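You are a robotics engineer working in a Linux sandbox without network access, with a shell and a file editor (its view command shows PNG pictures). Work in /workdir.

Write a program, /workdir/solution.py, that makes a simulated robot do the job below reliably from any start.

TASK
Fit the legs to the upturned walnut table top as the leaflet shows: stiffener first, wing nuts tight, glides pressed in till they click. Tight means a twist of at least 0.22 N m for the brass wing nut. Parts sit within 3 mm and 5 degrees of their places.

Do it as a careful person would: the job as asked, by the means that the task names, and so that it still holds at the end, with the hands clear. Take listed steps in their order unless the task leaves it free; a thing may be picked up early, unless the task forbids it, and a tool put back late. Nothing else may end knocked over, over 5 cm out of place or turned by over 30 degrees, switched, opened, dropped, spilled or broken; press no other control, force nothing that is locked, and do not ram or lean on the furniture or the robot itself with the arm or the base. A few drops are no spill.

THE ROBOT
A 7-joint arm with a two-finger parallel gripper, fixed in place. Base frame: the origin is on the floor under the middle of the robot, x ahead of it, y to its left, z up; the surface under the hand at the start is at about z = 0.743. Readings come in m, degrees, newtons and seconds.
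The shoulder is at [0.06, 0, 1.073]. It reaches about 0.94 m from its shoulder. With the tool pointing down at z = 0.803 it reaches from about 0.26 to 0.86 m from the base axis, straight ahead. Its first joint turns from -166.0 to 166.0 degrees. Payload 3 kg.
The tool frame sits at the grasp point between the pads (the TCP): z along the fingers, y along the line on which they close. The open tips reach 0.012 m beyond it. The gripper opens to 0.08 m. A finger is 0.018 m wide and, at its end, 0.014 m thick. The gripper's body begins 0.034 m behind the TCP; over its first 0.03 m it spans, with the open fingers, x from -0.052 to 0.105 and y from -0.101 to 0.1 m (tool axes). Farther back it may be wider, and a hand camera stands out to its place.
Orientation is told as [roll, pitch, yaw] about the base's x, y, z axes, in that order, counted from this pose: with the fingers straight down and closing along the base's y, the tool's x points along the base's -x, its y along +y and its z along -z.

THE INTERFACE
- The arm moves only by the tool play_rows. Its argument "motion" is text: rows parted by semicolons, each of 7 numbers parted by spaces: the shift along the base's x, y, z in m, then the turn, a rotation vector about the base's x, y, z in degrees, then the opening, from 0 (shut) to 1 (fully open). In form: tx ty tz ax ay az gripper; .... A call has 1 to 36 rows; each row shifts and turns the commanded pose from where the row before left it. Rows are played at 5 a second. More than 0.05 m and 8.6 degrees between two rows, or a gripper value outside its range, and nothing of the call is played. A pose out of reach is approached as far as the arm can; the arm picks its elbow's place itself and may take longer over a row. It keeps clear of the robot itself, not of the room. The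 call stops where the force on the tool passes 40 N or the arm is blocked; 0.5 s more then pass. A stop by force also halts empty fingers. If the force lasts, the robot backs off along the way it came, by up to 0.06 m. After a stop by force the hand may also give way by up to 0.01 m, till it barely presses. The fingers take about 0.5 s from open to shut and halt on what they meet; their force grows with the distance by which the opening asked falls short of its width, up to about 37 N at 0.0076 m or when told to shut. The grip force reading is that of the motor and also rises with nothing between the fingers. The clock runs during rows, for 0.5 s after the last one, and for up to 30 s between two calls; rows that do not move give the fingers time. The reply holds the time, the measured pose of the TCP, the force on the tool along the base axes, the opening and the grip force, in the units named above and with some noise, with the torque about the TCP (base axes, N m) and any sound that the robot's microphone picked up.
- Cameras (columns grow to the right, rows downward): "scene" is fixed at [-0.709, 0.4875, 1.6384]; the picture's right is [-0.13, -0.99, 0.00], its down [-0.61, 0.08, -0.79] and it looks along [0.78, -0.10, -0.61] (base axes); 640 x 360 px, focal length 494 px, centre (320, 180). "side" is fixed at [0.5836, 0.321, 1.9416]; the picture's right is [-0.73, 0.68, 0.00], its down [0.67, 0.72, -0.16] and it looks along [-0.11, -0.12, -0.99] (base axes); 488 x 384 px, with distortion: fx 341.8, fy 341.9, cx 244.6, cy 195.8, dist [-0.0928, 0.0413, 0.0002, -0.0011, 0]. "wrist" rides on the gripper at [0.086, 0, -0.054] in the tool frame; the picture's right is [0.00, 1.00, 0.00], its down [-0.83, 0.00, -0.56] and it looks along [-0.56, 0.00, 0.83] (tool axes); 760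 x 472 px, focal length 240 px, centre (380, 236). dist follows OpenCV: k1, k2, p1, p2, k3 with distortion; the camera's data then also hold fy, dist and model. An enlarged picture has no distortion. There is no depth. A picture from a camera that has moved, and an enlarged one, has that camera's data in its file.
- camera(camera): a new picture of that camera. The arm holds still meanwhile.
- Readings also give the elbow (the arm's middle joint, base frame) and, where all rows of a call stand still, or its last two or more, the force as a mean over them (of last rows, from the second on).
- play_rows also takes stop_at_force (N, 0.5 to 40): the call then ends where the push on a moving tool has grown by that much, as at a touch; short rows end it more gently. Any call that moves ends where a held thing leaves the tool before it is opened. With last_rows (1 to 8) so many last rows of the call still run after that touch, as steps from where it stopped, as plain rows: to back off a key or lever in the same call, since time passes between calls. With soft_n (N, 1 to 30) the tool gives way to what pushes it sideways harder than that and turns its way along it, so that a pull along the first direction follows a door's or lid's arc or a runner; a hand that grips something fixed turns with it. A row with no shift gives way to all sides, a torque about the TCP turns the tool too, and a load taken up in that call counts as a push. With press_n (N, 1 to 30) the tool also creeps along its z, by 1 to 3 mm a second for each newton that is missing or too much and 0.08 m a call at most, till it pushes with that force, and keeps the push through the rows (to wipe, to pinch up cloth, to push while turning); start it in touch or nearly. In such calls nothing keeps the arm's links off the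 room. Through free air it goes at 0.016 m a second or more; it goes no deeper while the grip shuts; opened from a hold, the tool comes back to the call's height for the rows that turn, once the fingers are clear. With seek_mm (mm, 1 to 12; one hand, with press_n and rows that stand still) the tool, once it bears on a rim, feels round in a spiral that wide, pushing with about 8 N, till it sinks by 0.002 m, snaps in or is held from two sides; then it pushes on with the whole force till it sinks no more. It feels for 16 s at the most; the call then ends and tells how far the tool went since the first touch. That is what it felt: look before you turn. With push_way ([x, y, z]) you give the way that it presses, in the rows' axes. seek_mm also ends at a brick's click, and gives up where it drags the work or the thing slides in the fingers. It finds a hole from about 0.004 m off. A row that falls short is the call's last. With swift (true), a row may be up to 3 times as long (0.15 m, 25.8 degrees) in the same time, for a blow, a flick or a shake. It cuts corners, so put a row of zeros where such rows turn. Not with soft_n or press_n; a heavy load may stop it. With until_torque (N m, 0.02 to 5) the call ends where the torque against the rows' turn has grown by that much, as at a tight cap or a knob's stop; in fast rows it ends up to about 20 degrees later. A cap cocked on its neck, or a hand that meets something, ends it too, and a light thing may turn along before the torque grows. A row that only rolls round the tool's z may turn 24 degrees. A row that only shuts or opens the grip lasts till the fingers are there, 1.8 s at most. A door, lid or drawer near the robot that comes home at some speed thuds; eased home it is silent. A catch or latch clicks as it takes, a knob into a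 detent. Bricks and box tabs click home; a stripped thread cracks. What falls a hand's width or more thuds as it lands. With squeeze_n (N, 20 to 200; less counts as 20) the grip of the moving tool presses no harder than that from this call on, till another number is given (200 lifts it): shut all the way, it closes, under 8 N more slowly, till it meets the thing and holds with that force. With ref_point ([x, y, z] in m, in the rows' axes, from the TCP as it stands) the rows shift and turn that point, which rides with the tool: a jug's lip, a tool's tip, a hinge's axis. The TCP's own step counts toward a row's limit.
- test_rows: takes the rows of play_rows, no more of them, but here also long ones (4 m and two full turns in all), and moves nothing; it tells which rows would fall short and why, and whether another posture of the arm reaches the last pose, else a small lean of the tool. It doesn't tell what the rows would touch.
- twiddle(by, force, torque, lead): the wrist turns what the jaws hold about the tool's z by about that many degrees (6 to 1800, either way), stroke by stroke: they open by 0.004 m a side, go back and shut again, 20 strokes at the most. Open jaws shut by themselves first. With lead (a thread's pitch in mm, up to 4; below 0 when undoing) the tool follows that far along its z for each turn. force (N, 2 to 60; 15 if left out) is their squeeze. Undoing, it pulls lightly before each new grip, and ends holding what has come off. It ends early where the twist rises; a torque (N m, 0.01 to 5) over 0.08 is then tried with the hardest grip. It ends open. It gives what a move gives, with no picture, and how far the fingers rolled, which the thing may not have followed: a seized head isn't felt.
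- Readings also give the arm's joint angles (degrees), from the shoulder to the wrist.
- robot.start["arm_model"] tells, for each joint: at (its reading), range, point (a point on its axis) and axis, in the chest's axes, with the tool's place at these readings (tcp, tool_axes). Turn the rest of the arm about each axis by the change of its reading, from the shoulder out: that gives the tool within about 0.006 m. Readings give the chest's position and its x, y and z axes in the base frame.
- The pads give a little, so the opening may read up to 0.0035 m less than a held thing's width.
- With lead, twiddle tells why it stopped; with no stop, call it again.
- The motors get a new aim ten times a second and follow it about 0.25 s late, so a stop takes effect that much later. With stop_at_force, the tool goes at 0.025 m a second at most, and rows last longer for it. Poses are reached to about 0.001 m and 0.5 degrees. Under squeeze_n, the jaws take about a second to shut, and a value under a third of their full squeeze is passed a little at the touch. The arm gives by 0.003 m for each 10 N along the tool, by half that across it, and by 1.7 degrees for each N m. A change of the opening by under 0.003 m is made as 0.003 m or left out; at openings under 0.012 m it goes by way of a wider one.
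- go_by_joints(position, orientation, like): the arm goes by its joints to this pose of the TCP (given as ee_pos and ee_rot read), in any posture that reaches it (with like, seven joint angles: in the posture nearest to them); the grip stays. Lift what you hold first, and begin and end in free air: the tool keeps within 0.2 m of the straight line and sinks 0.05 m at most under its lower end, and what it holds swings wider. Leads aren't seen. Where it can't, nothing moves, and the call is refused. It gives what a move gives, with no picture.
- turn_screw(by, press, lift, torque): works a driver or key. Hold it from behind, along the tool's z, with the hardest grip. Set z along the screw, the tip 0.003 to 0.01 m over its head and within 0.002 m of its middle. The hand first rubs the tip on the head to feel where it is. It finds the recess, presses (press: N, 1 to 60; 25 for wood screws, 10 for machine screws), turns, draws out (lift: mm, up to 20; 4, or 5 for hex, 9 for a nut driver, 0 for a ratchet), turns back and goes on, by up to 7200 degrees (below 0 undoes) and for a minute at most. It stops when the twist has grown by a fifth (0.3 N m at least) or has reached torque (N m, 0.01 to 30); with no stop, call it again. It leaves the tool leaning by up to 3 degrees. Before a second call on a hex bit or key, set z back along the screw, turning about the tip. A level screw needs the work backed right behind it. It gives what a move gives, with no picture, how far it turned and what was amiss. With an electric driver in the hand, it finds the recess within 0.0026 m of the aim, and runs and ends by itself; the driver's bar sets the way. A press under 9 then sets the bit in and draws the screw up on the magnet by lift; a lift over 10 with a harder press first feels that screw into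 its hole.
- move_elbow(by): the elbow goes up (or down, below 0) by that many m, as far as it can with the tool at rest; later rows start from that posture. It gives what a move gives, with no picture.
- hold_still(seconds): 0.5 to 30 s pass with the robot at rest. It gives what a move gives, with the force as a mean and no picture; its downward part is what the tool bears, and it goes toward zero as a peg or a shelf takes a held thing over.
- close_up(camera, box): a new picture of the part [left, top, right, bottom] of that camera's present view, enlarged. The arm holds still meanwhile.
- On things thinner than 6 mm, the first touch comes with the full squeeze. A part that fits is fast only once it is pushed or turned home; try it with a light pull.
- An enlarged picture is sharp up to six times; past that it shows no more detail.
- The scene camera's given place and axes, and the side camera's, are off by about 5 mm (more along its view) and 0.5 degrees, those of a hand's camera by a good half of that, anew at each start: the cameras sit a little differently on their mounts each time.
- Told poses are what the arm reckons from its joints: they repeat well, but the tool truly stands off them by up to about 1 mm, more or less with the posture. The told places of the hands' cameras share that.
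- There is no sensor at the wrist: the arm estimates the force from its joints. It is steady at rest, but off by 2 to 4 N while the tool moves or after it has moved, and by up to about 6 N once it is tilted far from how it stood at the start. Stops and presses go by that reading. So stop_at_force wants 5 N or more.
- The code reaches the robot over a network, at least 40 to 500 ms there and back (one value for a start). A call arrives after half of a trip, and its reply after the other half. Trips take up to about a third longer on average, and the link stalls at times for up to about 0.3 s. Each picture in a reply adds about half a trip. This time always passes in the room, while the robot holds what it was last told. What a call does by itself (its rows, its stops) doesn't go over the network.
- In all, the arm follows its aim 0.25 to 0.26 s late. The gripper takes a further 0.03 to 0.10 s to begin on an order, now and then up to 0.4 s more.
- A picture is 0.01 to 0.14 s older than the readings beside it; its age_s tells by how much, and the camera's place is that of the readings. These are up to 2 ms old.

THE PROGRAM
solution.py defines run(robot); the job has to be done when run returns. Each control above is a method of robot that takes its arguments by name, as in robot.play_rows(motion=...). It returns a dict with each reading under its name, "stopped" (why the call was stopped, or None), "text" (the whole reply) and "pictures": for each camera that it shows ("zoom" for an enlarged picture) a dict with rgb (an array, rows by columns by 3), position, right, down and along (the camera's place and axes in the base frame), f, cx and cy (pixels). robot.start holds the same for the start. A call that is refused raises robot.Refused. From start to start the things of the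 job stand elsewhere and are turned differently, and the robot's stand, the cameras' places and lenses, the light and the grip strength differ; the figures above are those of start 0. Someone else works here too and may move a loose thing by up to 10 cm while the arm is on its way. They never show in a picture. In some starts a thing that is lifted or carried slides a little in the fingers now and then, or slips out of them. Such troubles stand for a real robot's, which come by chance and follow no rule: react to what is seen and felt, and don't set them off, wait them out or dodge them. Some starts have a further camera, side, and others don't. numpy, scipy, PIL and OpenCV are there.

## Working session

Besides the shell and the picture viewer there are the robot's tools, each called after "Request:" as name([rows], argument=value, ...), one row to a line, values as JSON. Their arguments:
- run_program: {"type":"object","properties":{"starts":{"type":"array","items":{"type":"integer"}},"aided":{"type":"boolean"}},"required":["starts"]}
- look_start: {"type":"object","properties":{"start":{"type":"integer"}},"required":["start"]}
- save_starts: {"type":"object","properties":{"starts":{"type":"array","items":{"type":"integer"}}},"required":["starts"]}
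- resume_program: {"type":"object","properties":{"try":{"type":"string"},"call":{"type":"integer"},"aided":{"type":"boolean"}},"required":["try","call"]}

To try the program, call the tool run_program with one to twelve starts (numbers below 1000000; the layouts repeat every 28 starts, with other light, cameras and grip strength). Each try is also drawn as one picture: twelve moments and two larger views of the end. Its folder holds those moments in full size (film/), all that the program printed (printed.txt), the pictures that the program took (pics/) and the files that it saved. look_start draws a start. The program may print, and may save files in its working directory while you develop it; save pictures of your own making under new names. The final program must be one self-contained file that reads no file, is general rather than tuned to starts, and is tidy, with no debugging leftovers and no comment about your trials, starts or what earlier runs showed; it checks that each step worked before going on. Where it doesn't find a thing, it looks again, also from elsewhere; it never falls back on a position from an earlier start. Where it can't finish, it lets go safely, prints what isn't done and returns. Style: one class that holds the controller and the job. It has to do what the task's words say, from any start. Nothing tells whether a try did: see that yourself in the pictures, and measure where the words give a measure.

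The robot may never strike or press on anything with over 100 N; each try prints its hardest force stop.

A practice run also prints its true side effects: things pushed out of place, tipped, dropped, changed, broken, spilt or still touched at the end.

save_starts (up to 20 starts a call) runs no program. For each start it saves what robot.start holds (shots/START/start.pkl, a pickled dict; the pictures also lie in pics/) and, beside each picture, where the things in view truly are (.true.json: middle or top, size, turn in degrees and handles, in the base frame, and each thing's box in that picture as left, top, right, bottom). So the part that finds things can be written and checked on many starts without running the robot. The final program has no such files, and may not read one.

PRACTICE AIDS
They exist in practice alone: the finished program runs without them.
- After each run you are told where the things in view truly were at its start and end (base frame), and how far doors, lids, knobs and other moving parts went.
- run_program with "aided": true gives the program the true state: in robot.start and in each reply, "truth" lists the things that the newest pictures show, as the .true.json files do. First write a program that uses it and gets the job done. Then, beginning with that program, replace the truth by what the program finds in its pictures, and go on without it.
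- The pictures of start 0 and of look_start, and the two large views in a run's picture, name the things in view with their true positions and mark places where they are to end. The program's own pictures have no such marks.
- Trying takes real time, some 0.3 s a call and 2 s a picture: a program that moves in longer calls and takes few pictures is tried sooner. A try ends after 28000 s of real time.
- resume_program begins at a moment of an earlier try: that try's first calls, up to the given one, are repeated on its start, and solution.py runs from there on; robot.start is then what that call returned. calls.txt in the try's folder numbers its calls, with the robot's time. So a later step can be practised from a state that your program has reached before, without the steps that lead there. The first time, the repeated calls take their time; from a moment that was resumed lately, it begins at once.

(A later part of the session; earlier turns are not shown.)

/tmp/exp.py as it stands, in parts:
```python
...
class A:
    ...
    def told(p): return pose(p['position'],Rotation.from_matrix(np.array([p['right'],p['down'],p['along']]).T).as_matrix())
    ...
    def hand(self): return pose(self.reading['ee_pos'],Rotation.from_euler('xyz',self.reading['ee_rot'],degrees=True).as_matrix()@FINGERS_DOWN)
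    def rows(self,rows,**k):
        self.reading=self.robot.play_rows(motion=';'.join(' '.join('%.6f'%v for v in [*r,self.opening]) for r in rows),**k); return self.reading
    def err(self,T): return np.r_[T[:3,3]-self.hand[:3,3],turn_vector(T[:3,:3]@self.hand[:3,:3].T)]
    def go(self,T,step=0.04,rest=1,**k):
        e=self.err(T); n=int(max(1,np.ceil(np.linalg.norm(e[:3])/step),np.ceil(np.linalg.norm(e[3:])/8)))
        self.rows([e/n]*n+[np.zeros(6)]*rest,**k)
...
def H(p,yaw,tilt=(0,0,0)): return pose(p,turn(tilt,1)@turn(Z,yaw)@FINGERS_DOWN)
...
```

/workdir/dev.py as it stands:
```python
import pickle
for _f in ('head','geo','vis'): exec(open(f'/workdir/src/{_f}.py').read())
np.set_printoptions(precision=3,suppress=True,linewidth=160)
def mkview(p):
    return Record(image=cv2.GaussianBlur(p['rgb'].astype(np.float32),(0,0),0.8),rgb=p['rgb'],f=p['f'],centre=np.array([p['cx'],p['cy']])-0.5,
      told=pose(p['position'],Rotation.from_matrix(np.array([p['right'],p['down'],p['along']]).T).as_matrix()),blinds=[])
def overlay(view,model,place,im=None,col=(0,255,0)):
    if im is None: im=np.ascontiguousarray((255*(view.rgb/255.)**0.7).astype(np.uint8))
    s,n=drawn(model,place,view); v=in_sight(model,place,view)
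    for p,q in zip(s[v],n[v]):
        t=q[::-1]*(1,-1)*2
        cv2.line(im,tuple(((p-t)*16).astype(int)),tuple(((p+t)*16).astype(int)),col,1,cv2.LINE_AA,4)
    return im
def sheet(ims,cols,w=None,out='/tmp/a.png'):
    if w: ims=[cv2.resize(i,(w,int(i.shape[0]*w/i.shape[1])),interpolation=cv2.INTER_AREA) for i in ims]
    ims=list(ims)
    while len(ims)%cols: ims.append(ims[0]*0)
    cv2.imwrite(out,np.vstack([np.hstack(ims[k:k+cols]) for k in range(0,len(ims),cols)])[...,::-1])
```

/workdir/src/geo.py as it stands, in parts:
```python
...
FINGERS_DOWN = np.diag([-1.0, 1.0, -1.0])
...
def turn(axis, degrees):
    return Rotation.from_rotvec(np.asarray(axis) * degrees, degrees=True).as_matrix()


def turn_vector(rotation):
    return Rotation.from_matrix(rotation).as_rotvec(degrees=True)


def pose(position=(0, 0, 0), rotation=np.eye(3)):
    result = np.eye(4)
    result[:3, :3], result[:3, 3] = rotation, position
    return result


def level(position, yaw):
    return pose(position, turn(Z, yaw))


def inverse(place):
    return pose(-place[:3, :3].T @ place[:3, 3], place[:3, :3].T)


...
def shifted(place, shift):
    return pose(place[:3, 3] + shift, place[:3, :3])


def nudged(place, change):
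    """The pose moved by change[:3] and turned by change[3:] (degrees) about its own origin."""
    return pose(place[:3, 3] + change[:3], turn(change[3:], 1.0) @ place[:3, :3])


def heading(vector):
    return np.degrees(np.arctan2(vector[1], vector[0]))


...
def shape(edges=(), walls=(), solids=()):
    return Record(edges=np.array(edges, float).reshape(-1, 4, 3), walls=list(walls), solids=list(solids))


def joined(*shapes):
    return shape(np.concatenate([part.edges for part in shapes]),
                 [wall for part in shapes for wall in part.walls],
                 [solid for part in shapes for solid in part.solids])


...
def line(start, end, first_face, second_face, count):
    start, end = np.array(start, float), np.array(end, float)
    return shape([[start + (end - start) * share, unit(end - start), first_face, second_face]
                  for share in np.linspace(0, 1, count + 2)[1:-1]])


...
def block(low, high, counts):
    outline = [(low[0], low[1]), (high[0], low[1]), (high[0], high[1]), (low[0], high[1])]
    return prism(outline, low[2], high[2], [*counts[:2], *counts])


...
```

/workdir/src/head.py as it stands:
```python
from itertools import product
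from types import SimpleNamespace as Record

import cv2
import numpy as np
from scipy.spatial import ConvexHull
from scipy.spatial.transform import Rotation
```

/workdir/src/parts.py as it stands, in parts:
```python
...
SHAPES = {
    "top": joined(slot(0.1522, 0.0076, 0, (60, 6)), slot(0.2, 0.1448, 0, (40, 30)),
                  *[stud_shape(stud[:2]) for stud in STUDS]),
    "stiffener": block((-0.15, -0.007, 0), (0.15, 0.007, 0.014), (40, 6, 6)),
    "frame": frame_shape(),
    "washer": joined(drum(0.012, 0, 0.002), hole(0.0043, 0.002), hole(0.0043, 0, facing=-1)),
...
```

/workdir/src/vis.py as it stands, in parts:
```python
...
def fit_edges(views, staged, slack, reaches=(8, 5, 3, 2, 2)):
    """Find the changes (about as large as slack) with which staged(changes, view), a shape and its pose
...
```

```bash
cd /workdir
cat > /tmp/m4.py <<'E'
exec(open('/workdir/dev.py').read()); exec(open('/workdir/src/parts.py').read())
from functools import lru_cache
import sys
@lru_cache(None)
def fing(d,w):
    fx,tip,top,pb,fb,bx,w0,pb2,fb2=d; s=[]
    for a in(-1,1):
        y=lambda v:a*(w/2+w0+v)
        s+=[line((fx,y(.002),tip),(fx,y(fb),tip),X,Z,14),line((fx,y(pb),tip),(fx,y(pb2),top),X,X,14),line((fx,y(fb),tip),(fx,y(fb2),top),X,X,14),
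            line((-bx,y(.001),top),(-bx,y(.007),top),-Z,-Z,10),line((fx,y(.001),top),(fx,y(.008),top),X,X,10)]
    return joined(*s)
ims=[]
for s in (2,5,9,11):
    P=pickle.load(open(f'runs/006_start{s}/pics.pkl','rb')); T0=P[0][1]
    V=[];F=[]
    for t,p,h,w in P[1:]:
        v=mkview(p); v.hand=h; v.w=w; (V if t=='top' else F).append(v)
    M=[inverse(v.hand)@v.told for v in V]; print('told mount',np.mean([m[:3,3] for m in M],0)*1000,np.std([m[:3,3] for m in M],0)*1000)
    for name,VV in (('A',V[:8]),('B',V[8:]),('all',V)):
        def st(c,v): return SHAPES['top'], inverse(v.told@nudged(np.eye(4),c[6:12]))@nudged(T0,c[:6])
        c,sup=fit_edges(VV,st,[.002]*3+[.1,.1,1]+[.003]*3+[.4]*3,(30,30,20,20,12,8,8,5,3,2,2))
        print(s,name,'%.2f'%sup,c[:3]*1000,c[3:6],c[6:9]*1000,c[9:12])
    D=nudged(np.eye(4),c[6:12]); d0=np.array([.009,.012,-.006,.0088,.0135,.009,0,.0088,.0135])
    def st(c,v): return fing(tuple(d0+c[1:]),v.w), inverse(v.told@D)@v.hand@pose((0,c[0],0))
    c,sup=fit_edges(F,st,[.002]*7+[.002]*3,(20,20,12,8,8,5,3,2,2))
    print('   fingers %.2f'%sup,c[0]*1000,(d0+c[1:])*1000)
    if s==5: ims=[overlay(v,*st(c,v)) for v in F[:2]]
sheet(ims,2)
E
python3 /tmp/m4.py
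python3 - <<'E'
s=open('/tmp/exp.py').read().split('def run(robot)')[0]
open('/tmp/expbase.py','w').write(s)
open('/tmp/exp.py','w').write(s+'''
def run(robot):
    c=A(robot); f=open('log.txt','w')
    G=H([0.55,0.0,0.9],10); c.go(G)
    for ax in (0,1,2,5):
      for st in ((0.0002,0.0005) if ax<3 else (0.1,)):
        out=[]; h0=c.hand
        for k in [1]*8+[-1]*8:
            r=np.zeros(6); r[ax]=k*st; c.rows([r]); e=-c.err(h0)*[1e3,1e3,1e3,1,1,1]; out.append(e)
        out=np.array(out)
        print('axis',ax,st,np.round(out[:,ax],1),'others',np.abs(np.delete(out,ax,1)).max(0),file=f)
    # long moves, command tracked
    rng=np.random.default_rng(1); h0=c.hand; cum=np.zeros(6)
    for k in range(8):
        d=np.r_[rng.normal(size=3)*0.01,0,0,0]; cum+=d; c.rows([d/2]*2); a=(-c.err(h0)-cum)*[1e3,1e3,1e3,1,1,1]
        c.rows([np.zeros(6)]*5); b=(-c.err(h0)-cum)*[1e3,1e3,1e3,1,1,1]
        print('move',d[:3]*1000,a,b,file=f)
    for k in range(8):
        d=np.r_[rng.normal(size=3)*0.01,0,0,0]; cum+=d; c.rows([d+[0,0,0.004,0,0,0]]+[[0,0,-0.001,0,0,0]]*4); a=(-c.err(h0)-cum)*[1e3,1e3,1e3,1,1,1]
        print('down',d[:3]*1000,a,file=f)
''')
E
cat src/head.py src/geo.py src/parts.py src/vis.py /tmp/exp.py > solution.py
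```

```text
told mount [ 86.709  -0.488 -54.292] [0.395 0.662 0.178]
2 A 0.91 [-0.659 -1.016  0.357] [ 0.022 -0.036  0.163] [-2.776 -2.741  2.204] [ 0.168  0.005 -0.011]
2 B 0.91 [ 0.21  -0.924  0.137] [0.026 0.001 0.211] [-2.969 -2.394  2.064] [ 0.276  0.067 -0.048]
2 all 0.90 [-0.289 -0.991  0.336] [ 0.022 -0.032  0.007] [-2.728 -2.594  2.157] [ 0.211 -0.024  0.085]
   fingers 0.78 -0.7367295683847581 [ 8.463  9.701 -5.584  8.858 13.65   9.16   0.637  8.873 13.857]
told mount [ 85.575  -0.096 -54.308] [0.592 0.615 0.286]
5 A 0.94 [0.909 0.01  0.184] [-0.018 -0.005 -0.343] [ 1.377  1.767 -0.776] [ 0.361 -0.327  0.167]
5 B 0.93 [ 0.217 -1.293  0.341] [-0.022 -0.012 -0.442] [ 1.514  1.548 -0.755] [ 0.264 -0.378  0.263]
5 all 0.89 [ 0.6   -0.512  0.053] [-0.016 -0.05  -0.106] [ 1.214  1.536 -0.818] [ 0.315 -0.24  -0.034]
   fingers 0.63 0.5119941283012707 [ 9.747  7.878 -6.862  8.642 13.404  7.538 -0.476  8.615 13.462]
told mount [ 86.101  -0.557 -54.207] [0.493 0.407 0.196]
9 A 0.92 [ 0.944 -1.201  0.492] [ 0.05  -0.066  0.023] [0.346 1.756 0.94 ] [-0.19   0.083  0.151]
9 B 0.93 [ 1.319 -0.759  0.897] [-0.011 -0.076  0.101] [0.476 1.773 0.486] [-0.241  0.133  0.028]
9 all 0.90 [ 0.994 -0.903  0.721] [ 0.038 -0.047 -0.015] [0.554 1.755 0.748] [-0.216  0.083  0.121]
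   fingers 0.76 -0.7325930421833283 [10.128  7.952 -6.811  8.623 13.423  6.932 -0.485  8.587 13.483]
told mount [ 86.83   -0.521 -54.297] [0.421 0.74  0.16 ]
11 A 0.94 [-0.149 -1.316  0.166] [ 0.087 -0.023  0.067] [1.713 2.746 1.083] [ 0.012 -0.091  0.105]
11 B 0.95 [ 0.073 -0.754  0.262] [ 0.027 -0.02   0.144] [1.695 3.576 0.731] [ 0.171 -0.035  0.025]
11 all 0.93 [-0.114 -1.123  0.276] [ 0.021 -0.024  0.001] [1.801 3.107 0.977] [ 0.07  -0.103  0.131]
   fingers 0.80 -0.862036753530947 [11.041  8.02  -6.688  8.645 13.387  6.126 -0.506  8.6   13.462]
```

Request:
run_program(starts=[9], aided=true)

```text
start 9: the program ran to its end; ended at 139 s after 137 calls; force stops 0; side effects: none; picture: runs/007_start9/film.png
truly, at the start (base frame, m): steel stiffener middle [0.569, -0.309, 0.747], turned -2.0 degrees; steel leg frame middle [0.6, 0.292, 0.8], turned -92.0 degrees; steel leg frame middle [0.66, -0.24, 0.8], turned -94.0 degrees; wide washer middle [0.539, 0.402, 0.767], turned -89.0 degrees; wide washer middle [0.599, 0.403, 0.767], turned -89.0 degrees; wide washer middle [0.659, 0.404, 0.767], turned -89.0 degrees; wide washer middle [0.719, 0.405, 0.767], turned -89.0 degrees; brass wing nut middle [0.753, -0.386, 0.75], turned -131.0 degrees; white glide middle [0.432, 0.403, 0.75], turned 158.0 degrees; brass wing nut middle [0.547, -0.381, 0.75], turned 170.0 degrees; white glide middle [0.428, 0.301, 0.75], turned -91.0 degrees; brass wing nut middle [0.664, -0.363, 0.75], turned 105.0 degrees; white glide middle [0.448, 0.53, 0.75], turned -18.0 degrees; brass wing nut middle [0.423, -0.423, 0.75], turned -172.0 degrees; white glide middle [0.855, 0.355, 0.75], turned -73.0 degrees; walnut table top middle [0.6, 0.03,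 0.766], turned -90.0 degrees
truly, at the end (base frame, m): steel stiffener middle [0.569, -0.309, 0.747], turned -2.0 degrees; steel leg frame middle [0.6, 0.292, 0.8], turned -92.0 degrees; steel leg frame middle [0.66, -0.24, 0.8], turned -94.0 degrees; wide washer middle [0.539, 0.402, 0.767], turned -89.0 degrees; wide washer middle [0.599, 0.403, 0.767], turned -89.0 degrees; wide washer middle [0.659, 0.404, 0.767], turned -89.0 degrees; wide washer middle [0.719, 0.405, 0.767], turned -89.0 degrees; brass wing nut middle [0.753, -0.386, 0.75], turned -131.0 degrees; white glide middle [0.432, 0.403, 0.75], turned 158.0 degrees; brass wing nut middle [0.547, -0.381, 0.75], turned 170.0 degrees; white glide middle [0.428, 0.301, 0.75], turned -91.0 degrees; brass wing nut middle [0.664, -0.363, 0.75], turned 105.0 degrees; white glide middle [0.448, 0.53, 0.75], turned -18.0 degrees; brass wing nut middle [0.423, -0.423, 0.75], turned -172.0 degrees; white glide middle [0.855, 0.355, 0.75], turned -73.0 degrees; walnut table top middle [0.6, 0.03, 0.766], turned -90.0 degrees
```

```bash
cd /workdir; cat $(ls -d runs/*_start9 | tail -1)/log.txt
```

```text
axis 0 0.0002 [-0.2 -0.2 -0.2 -0.2  0.4  0.4  0.4  0.8  0.8  0.8  0.8  0.1  0.1  0.1  0.1  0.1] others [0.4  0.8  0.12 0.08 0.  ]
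axis 0 0.0005 [-0.  -0.   0.9  1.   1.8  1.9  3.   3.1  3.1  3.1  2.1  2.1  1.1  1.1  0.2  0.1] others [0.3 0.2 0.  0.  0. ]
axis 1 0.0002 [-0.   0.6  0.2  1.3  1.2  1.2  1.2  1.2  1.2  1.2  1.2  1.2  1.2  0.3  0.4  0.4] others [0.9  0.5  0.1  0.02 0.  ]
axis 1 0.0005 [-0.   0.8  0.8  1.8  1.8  2.9  2.9  3.7  3.6  2.6  2.7  1.5  1.6  0.5  0.6 -0.5] others [0.3 0.2 0.  0.  0.1]
axis 2 0.0002 [-0.  -0.   1.1  1.   1.   1.   1.   2.1  2.   0.6  0.7  0.7  0.7  0.7 -0.1 -0. ] others [0.2 0.2 0.  0.  0.1]
axis 2 0.0005 [-0.   1.2  1.1  2.1  1.9  3.   2.9  3.9  3.8  2.9  3.   1.8  1.9  1.   1.1 -0.2] others [0.2 0.4 0.  0.  0. ]
axis 5 0.1 [0.5 0.5 0.5 0.5 0.5 1.  1.  1.  1.  1.  1.  0.4 0.5 0.5 0.5 0.5] others [0.  0.1 0.1 0.  0. ]
move [3.46 8.22 3.3 ] [-0.36  0.48  0.7  -0.1  -0.02  0.  ] [-0.36  0.18  0.5  -0.   -0.   -0.  ]
move [-13.03   9.05   4.46] [ 0.28  0.23 -0.07 -0.1  -0.02  0.  ] [ 0.38 -0.07  0.13 -0.   -0.   -0.  ]
move [-5.37  5.81  3.65] [-0.15 -0.18 -0.21 -0.1  -0.02 -0.1 ] [ 0.05 -0.08 -0.01 -0.   -0.   -0.  ]
move [2.94 0.28 5.47] [ 0.3  -0.17  0.12 -0.   -0.   -0.  ] [ 0.2  -0.27 -0.08 -0.   -0.   -0.  ]
move [-7.36 -1.63 -4.82] [ 0.37 -0.34 -0.16 -0.   -0.   -0.  ] [ 0.47 -0.24 -0.16 -0.   -0.   -0.  ]
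move [ 5.99  0.4  -2.92] [-0.42 -0.13  0.26 -0.02  0.1   0.  ] [ 0.28 -0.13  0.26 -0.   -0.   -0.  ]
move [-7.82 -2.57  0.08] [ 0.2  -0.26  0.38 -0.   -0.   -0.  ] [ 0.3  -0.16  0.38 -0.   -0.   -0.  ]
move [-2.76 12.94 10.07] [-0.34  0.1  -0.18 -0.1  -0.02  0.  ] [-0.24 -0.1  -0.28 -0.   -0.   -0.  ]
down [-27.11 -18.89  -1.75] [-0.53 -0.01 -0.44 -0.   -0.   -0.  ]
down [-4.22  2.14  2.17] [-0.01 -0.15  0.19 -0.   -0.   -0.  ]
down [ 21.18 -11.12  -3.78] [ 0.31 -0.23  0.17 -0.   -0.   -0.  ]
down [20.43  6.47  6.63] [ 0.08  0.2   0.04 -0.02  0.1   0.  ]
down [ -5.14 -16.48   1.67] [-0.38  0.19 -0.24 -0.   -0.   -0.  ]
down [  1.09 -12.27  -6.83] [ 0.03 -0.14  0.29 -0.1  -0.02  0.  ]
down [-0.72 -9.45 -0.98] [ 0.15  0.31 -0.32 -0.1  -0.02  0.  ]
down [ 0.95  0.36 -5.06] [ 0.3  -0.15 -0.46 -0.   -0.   -0.  ]
```

View /tmp/a.png

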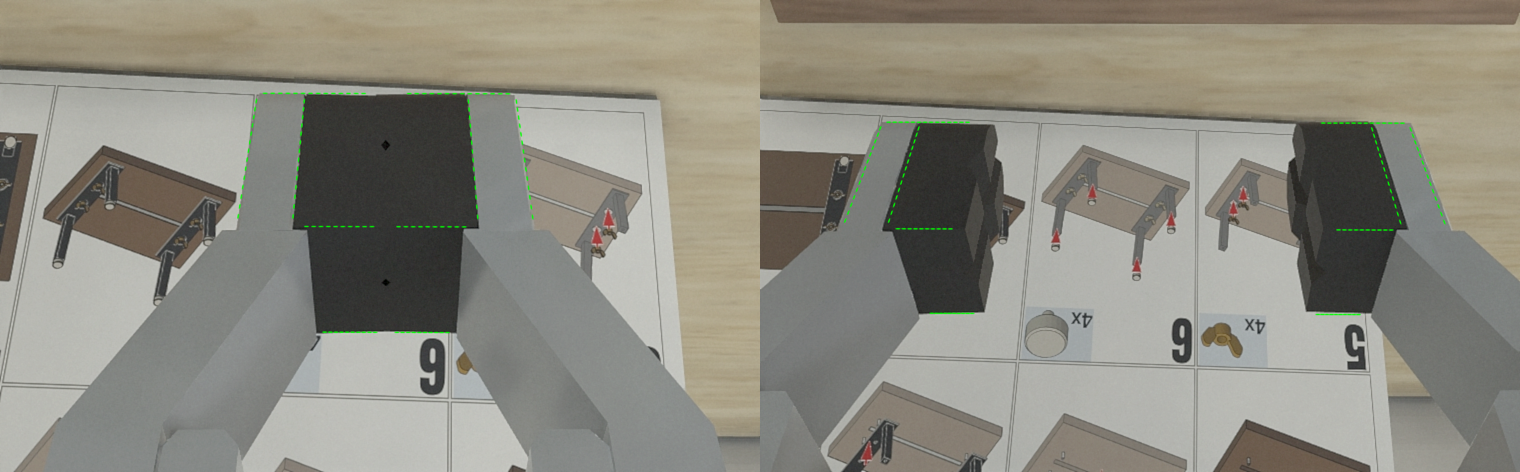

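```bash
cd /workdir; cat > /tmp/m5.py <<'E'
exec(open('/workdir/dev.py').read())
for s in (2,11):
    P=pickle.load(open(f'runs/006_start{s}/pics.pkl','rb'))
    for t,p,h,w in P[1:]:
        v=mkview(p); m=inverse(h)@v.told
        N=np.array([[0,-0.82692,-0.56231],[1,0,0],[0,-0.56231,0.82692]])
        print(t,w,h[:3,3],'yaw %4.0f'%heading(-h[:3,0]),m[:3,3]*1000,'base',h[:3,:3]@(m[:3,3]-[.0861,0,-.0543])*1000,turn_vector(v.told[:3,:3]@(h[:3,:3]@N).T))
E
python3 /tmp/m5.py
```

```text
fingers 0.0 [ 0.45 -0.02  1.02] yaw   -0 [ 86.4  -0.6 -54.5] base [-0.3 -0.6  0.2] [-0.043 -0.07  -0.005]
fingers 0.04 [ 0.45 -0.02  1.02] yaw   -0 [ 86.4  -0.6 -54.5] base [-0.3 -0.6  0.2] [-0.043 -0.07  -0.005]
fingers 0.08 [ 0.45 -0.02  1.02] yaw   -0 [ 86.4  -0.6 -54.5] base [-0.3 -0.6  0.2] [-0.043 -0.07  -0.005]
top 0.08 [ 0.5   -0.165  0.929] yaw  -60 [ 85.891  -0.81  -54.352] base [-0.596 -0.587  0.052] [-0.014 -0.077  0.046]
top 0.08 [ 0.5   -0.165  0.93 ] yaw   -0 [ 86.784  -0.902 -54.446] base [-0.686 -0.9    0.15 ] [-0.056 -0.086  0.074]
top 0.08 [ 0.501 -0.165  0.929] yaw   60 [ 87.09    0.161 -54.352] base [-0.633 -0.778  0.05 ] [-0.079 -0.079  0.045]
top 0.08 [ 0.5   -0.165  0.93 ] yaw  120 [ 86.818   1.029 -54.202] base [-0.528 -1.138 -0.1  ] [0.    0.011 0.026]
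top 0.08 [ 0.499 -0.166  0.93 ] yaw    0 [ 86.771  -0.71  -54.38 ] base [-0.658 -0.711 -0.15 ] [-0.001 -0.096  0.035]
top 0.08 [ 0.499 -0.164  0.93 ] yaw   -0 [ 86.254  -0.715 -53.838] base [-0.305 -0.714 -0.382] [-0.064 -0.101  0.06 ]
top 0.08 [ 0.501 -0.165  0.931] yaw   -0 [ 87.009  -0.817 -54.521] base [-0.909 -0.846  0.001] [-0.071 -0.071  0.022]
top 0.08 [ 0.5   -0.145  0.83 ] yaw    0 [ 86.896  -0.663 -54.101] base [-0.793 -0.666 -0.199] [-0.077 -0.061 -0.024]
top 0.08 [0.5   0.125 0.93 ] yaw  -60 [ 85.724  -1.016 -54.303] base [-0.691 -0.834  0.001] [-0.032 -0.037  0.062]
top 0.08 [0.5   0.124 0.93 ] yaw   -0 [ 86.793  -0.798 -54.447] base [-0.696 -0.795  0.15 ] [-0.031 -0.084 -0.006]
top 0.08 [0.5   0.126 0.93 ] yaw   60 [ 87.167   0.011 -54.348] base [-0.54  -0.921  0.05 ] [-0.067 -0.098  0.006]
top 0.08 [0.5   0.125 0.93 ] yaw  120 [ 86.632   1.061 -54.347] base [-0.655 -0.99   0.05 ] [-0.023 -0.052  0.048]
top 0.08 [0.5   0.125 0.929] yaw   -0 [ 86.837  -0.775 -54.379] base [-0.721 -0.774 -0.177] [-0.002 -0.058  0.036]
top 0.08 [0.5   0.125 0.931] yaw   -0 [ 86.827  -1.006 -54.066] base [-0.764 -1.005  0.027] [-0.089 -0.107  0.087]
top 0.08 [0.5   0.125 0.93 ] yaw   -0 [ 86.957  -1.009 -54.492] base [-0.861 -1.022 -0.072] [-0.037 -0.016  0.064]
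top 0.08 [0.5   0.105 0.83 ] yaw    0 [ 86.902  -0.854 -54.102] base [-0.8   -0.855 -0.2  ] [-0.015  0.003  0.083]
fingers 0.0 [0.404 0.446 1.02 ] yaw   45 [ 86.835  -0.885 -54.302] base [ 0.108 -1.145  0.   ] [ 0.006 -0.001  0.063]
fingers 0.04 [0.404 0.446 1.02 ] yaw   45 [ 86.835  -0.885 -54.302] base [ 0.108 -1.145  0.   ] [ 0.002 -0.004  0.064]
fingers 0.0801 [0.404 0.446 1.02 ] yaw   45 [ 86.835  -0.885 -54.302] base [ 0.108 -1.145  0.   ] [ 0.006 -0.     0.066]
top 0.0801 [0.541 0.378 0.93 ] yaw  -15 [ 85.758  -1.175 -54.145] base [ 0.022 -1.224 -0.149] [ 0.038 -0.022  0.045]
top 0.0801 [0.542 0.378 0.93 ] yaw   45 [ 87.07   -0.647 -54.212] base [-0.227 -1.144 -0.097] [-0.026 -0.047  0.073]
top 0.0801 [0.541 0.379 0.93 ] yaw  105 [ 87.489   0.203 -54.3  ] base [ 0.161 -1.395  0.   ] [-0.008 -0.026  0.052]
top 0.0801 [0.542 0.379 0.93 ] yaw  165 [ 86.635   1.222 -54.3  ] base [ 0.203 -1.318 -0.   ] [ 0.043 -0.021  0.058]
top 0.0801 [0.542 0.379 0.93 ] yaw   45 [ 86.948  -0.974 -54.609] base [ 0.05  -1.327  0.002] [ 0.012 -0.052  0.07 ]
top 0.0801 [0.541 0.379 0.93 ] yaw   45 [ 86.883  -0.967 -54.074] base [ 0.11  -1.259  0.055] [ 0.055 -0.055  0.03 ]
top 0.0801 [0.541 0.378 0.93 ] yaw   45 [ 86.911  -0.726 -54.546] base [-0.027 -1.115  0.05 ] [-0.015 -0.019  0.044]
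top 0.0801 [0.527 0.393 0.83 ] yaw   45 [ 86.877  -0.964 -54.05 ] base [ 0.128 -1.232 -0.25 ] [ 0.052 -0.059  0.061]
top 0.0801 [0.336 0.583 0.93 ] yaw  -15 [ 85.874  -1.083 -54.15 ] base [-0.064 -1.105 -0.15 ] [ 0.037 -0.011  0.014]
top 0.0801 [0.337 0.584 0.93 ] yaw   45 [ 86.901  -0.798 -54.3  ] base [-0.006 -1.131  0.   ] [-0.007 -0.054  0.068]
top 0.0801 [0.337 0.584 0.93 ] yaw  105 [ 87.16    0.077 -54.248] base [ 0.206 -1.043 -0.05 ] [ 0.026 -0.053  0.073]
top 0.0801 [0.337 0.583 0.93 ] yaw  165 [ 86.9     1.118 -54.302] base [ 0.477 -1.289  0.   ] [0.049 0.    0.038]
top 0.0801 [0.337 0.583 0.93 ] yaw   45 [ 86.862  -1.105 -54.424] base [ 0.247 -1.317 -0.15 ] [ 0.003 -0.045  0.098]
top 0.0801 [0.337 0.583 0.93 ] yaw   45 [ 87.078  -0.748 -54.205] base [-0.145 -1.202  0.246] [-0.019 -0.046  0.058]
top 0.0801 [0.336 0.584 0.93 ] yaw   45 [ 86.943  -0.761 -54.529] base [-0.038 -1.158  0.025] [-0.008 -0.027  0.023]
top 0.0801 [0.351 0.569 0.829] yaw   45 [ 86.981  -1.004 -54.358] base [ 0.094 -1.332  0.052] [ 0.012 -0.064  0.027]
```

```bash
cd /workdir
cat > /tmp/m4.py <<'E'
exec(open('/workdir/dev.py').read()); exec(open('/workdir/src/parts.py').read())
from functools import lru_cache
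MOUNT=pose((.0861,0,-.0543),Rotation.from_matrix(np.array([[0,-0.82692,-0.56231],[1,0,0],[0,-0.56231,0.82692]])).as_matrix())
@lru_cache(None)
def fing(d,w):
    fx,tip,top,pb,fb,bx,pb2,fb2=d; s=[]
    for a in(-1,1):
        y=lambda v:a*(w/2+v)
        s+=[line((fx,y(.003),tip),(fx,y(fb),tip),X,Z,14),line((fx,y(pb),tip),(fx,y(pb2),top),X,X,14),line((fx,y(fb),tip),(fx,y(fb2),top),X,X,14),
            line((-bx,y(.002),top),(-bx,y(.007),top),-Z,-Z,10),line((fx,y(.002),top),(fx,y(.008),top),X,X,10)]
    return joined(*s)
ims=[]
for s in (2,5,9,11):
    P=pickle.load(open(f'runs/006_start{s}/pics.pkl','rb')); T0=P[0][1]
    V=[];F=[]
    for t,p,h,w in P[1:]:
        v=mkview(p); v.hand=h; v.w=w; v.told=h@MOUNT; (V if t=='top' else F).append(v)
    for name,VV in (('A',V[:8]),('B',V[8:]),('all',V)):
        def st(c,v): return SHAPES['top'], inverse(v.told@nudged(np.eye(4),c[6:12]))@nudged(T0,c[:6])
        c,sup=fit_edges(VV,st,[.002]*3+[.1,.1,1]+[.003]*3+[.4]*3,(30,30,20,20,12,8,8,5,3,2,2))
        print(s,name,'%.2f'%sup,c[:3]*1000,c[3:6],c[6:9]*1000,c[9:12])
    D=nudged(np.eye(4),c[6:12]); d0=np.array([.009,.012,-.006,.0093,.0143,.009,.0093,.0143])
    def st(c,v): return fing(tuple(d0+c[1:]),v.w), inverse(v.told@D)@v.hand@pose((0,c[0],0))
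    c,sup=fit_edges(F[1:],st,[.002]*9,(30,30,20,20,12,8,8,5,3,2,2))
    print('   fingers %.2f'%sup,np.round(c[0]*1000,2),(d0+c[1:])*1000)
    if s==5: ims=[overlay(v,*st(c,v)) for v in F[1:]]
sheet(ims,2)
E
python3 /tmp/m4.py
```

```text
2 A 0.90 [0.509 0.054 0.735] [ 0.035 -0.038 -0.157] [-1.976 -3.056  1.819] [ 0.033 -0.196  0.173]
2 B 0.91 [-0.296  0.071  0.566] [ 0.006 -0.055 -0.156] [-2.161 -3.022  1.84 ] [ 0.088 -0.181  0.171]
2 all 0.91 [0.083 0.05  0.673] [ 0.023 -0.031 -0.008] [-2.213 -3.035  1.888] [ 0.064 -0.137  0.085]
   fingers 0.89 0.23 [ 8.657  9.773 -5.474  9.465 14.251  8.958  9.506 14.476]
5 A 0.91 [ 0.062 -0.978  0.484] [ 0.067  0.068 -0.263] [ 0.889  1.762 -0.971] [ 0.409 -0.178  0.153]
5 B 0.94 [-0.865 -2.149  0.367] [-0.01   0.019 -0.591] [ 1.632  1.075 -0.865] [ 0.178 -0.384  0.436]
5 all 0.86 [-0.122 -1.258  0.212] [ 0.039 -0.026 -0.124] [ 0.858  1.294 -1.096] [ 0.274 -0.12   0.008]
   fingers 0.83 0.31 [ 8.935  9.521 -5.538  9.52  14.307  8.83   9.538 14.564]
9 A 0.90 [ 0.675 -0.561  0.805] [ 0.049 -0.018  0.024] [0.145 1.946 0.518] [-0.173  0.137  0.19 ]
9 B 0.91 [ 1.015 -0.106  1.414] [ 0.006 -0.085  0.075] [0.307 2.025 0.225] [-0.243  0.105  0.073]
9 all 0.86 [ 0.774 -0.344  1.004] [ 0.083  0.019 -0.005] [0.173 1.967 0.687] [-0.187  0.128  0.215]
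   fingers 0.89 -0.13 [ 8.308  9.706 -5.433  9.422 14.092  9.093  9.409 14.414]
11 A 0.91 [-0.339 -0.137 -0.126] [ 0.039 -0.002  0.058] [1.778 2.652 1.239] [ 0.059 -0.072  0.072]
11 B 0.94 [-0.142  0.263 -0.13 ] [0.031 0.062 0.153] [1.341 3.305 0.754] [0.168 0.051 0.001]
11 all 0.93 [-0.316 -0.053  0.147] [-0.015  0.018  0.027] [1.649 3.027 1.034] [ 0.107 -0.046  0.098]
   fingers 0.91 -0.13 [ 8.461  9.847 -5.268  9.483 14.179  9.106  9.483 14.328]
```

View /tmp/a.png

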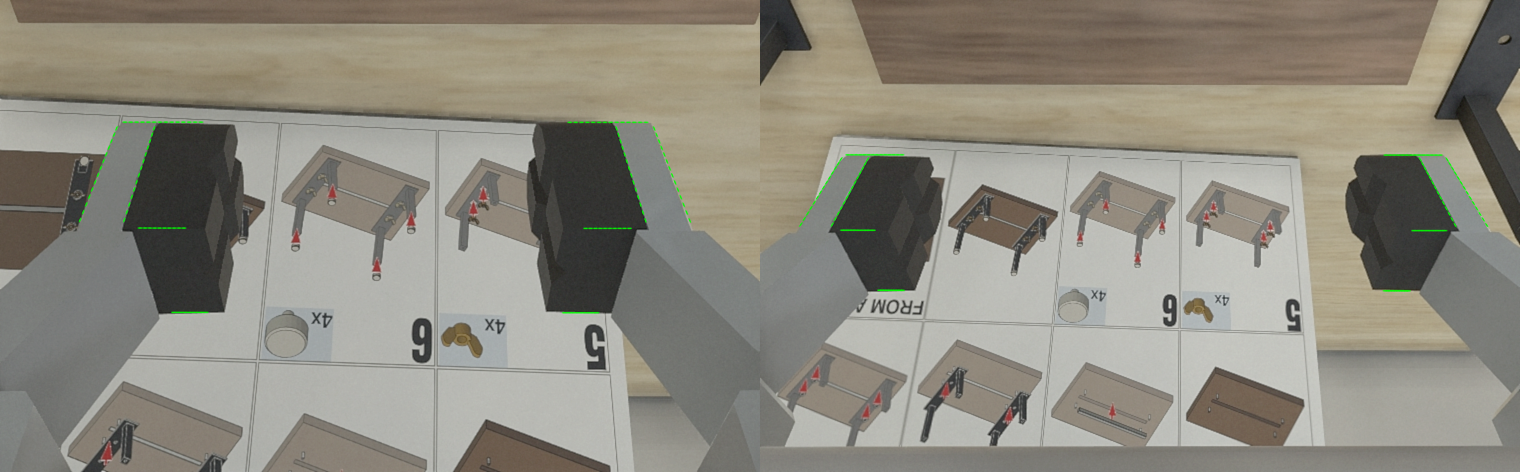

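```bash
cd /workdir
cat > /tmp/m6.py <<'E'
exec(open('/workdir/dev.py').read()); exec(open('/workdir/src/parts.py').read())
P=pickle.load(open('runs/005_start2/pics.pkl','rb'))
V=[]
for (t,p,r),yaw in zip(P[:5],(0,45,90,135,180)):
    v=mkview(p); v.hand=pose((0.45,0.05,0.9997),turn(Z,yaw)@FINGERS_DOWN); V.append(v)
def st(c,v): return SHAPES['top'], inverse(v.told@nudged(np.eye(4),c))@level([.5,-.02,.77],-90)
c,s=fit_edges(V,st,[.005]*3+[.5]*3,(20,20,12,8,5,3,2)); print(s,c)
D=nudged(np.eye(4),c)
def hand(d):
    cube=block((-d[6],-d[7],-d[8]),(d[6],d[7],d[8]),(5,5,5)); R=turn(Y,-34.2)
    cube=shape(cube.edges@R.T); cube.edges[:,0]+=(d[4],0,d[5])
    return joined(block((d[0],-d[1],d[2]),(-.02,d[1],d[3]),(5,5,5)),cube)
d0=np.array([-.052,.017,-.078,-.036,.092,-.062,.014,.014,.012])
def st(c,v): return hand(d0+c[3:]), inverse(v.told@D)@shifted(v.hand,c[:3])
c,s=fit_edges(V,st,[.002]*3+[.003]*9,(8,8,5,3,2)); print(s,c[:3]*1000,(d0+c[3:])*1000)
ims=[]
for v in V:
    im=overlay(v,*st(c,v)); pl=st(c,v)[1]
    im=overlay(v,block((-.03,-.102,-.105),(.03,.102,-.034),(8,25,8)),pl,im,(255,0,0))
    im=overlay(v,block((-.009,-.054,-.006),(.009,.054,.012),(3,8,3)),pl,im,(0,0,255))
    ims.append(cv2.resize(im[80:300,170:440],None,fx=1.8,fy=1.8,interpolation=cv2.INTER_CUBIC))
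sheet(ims,3)
E
python3 /tmp/m6.py
```

```text
0.8459964990615845 [-0.002 -0.003  0.003 -0.189  0.55   0.16 ]
0.5793488025665283 [ 1.044 -0.424  1.789] [-52.256  16.029 -78.221 -38.236  92.271 -63.569  12.004  11.751  11.94 ]
```

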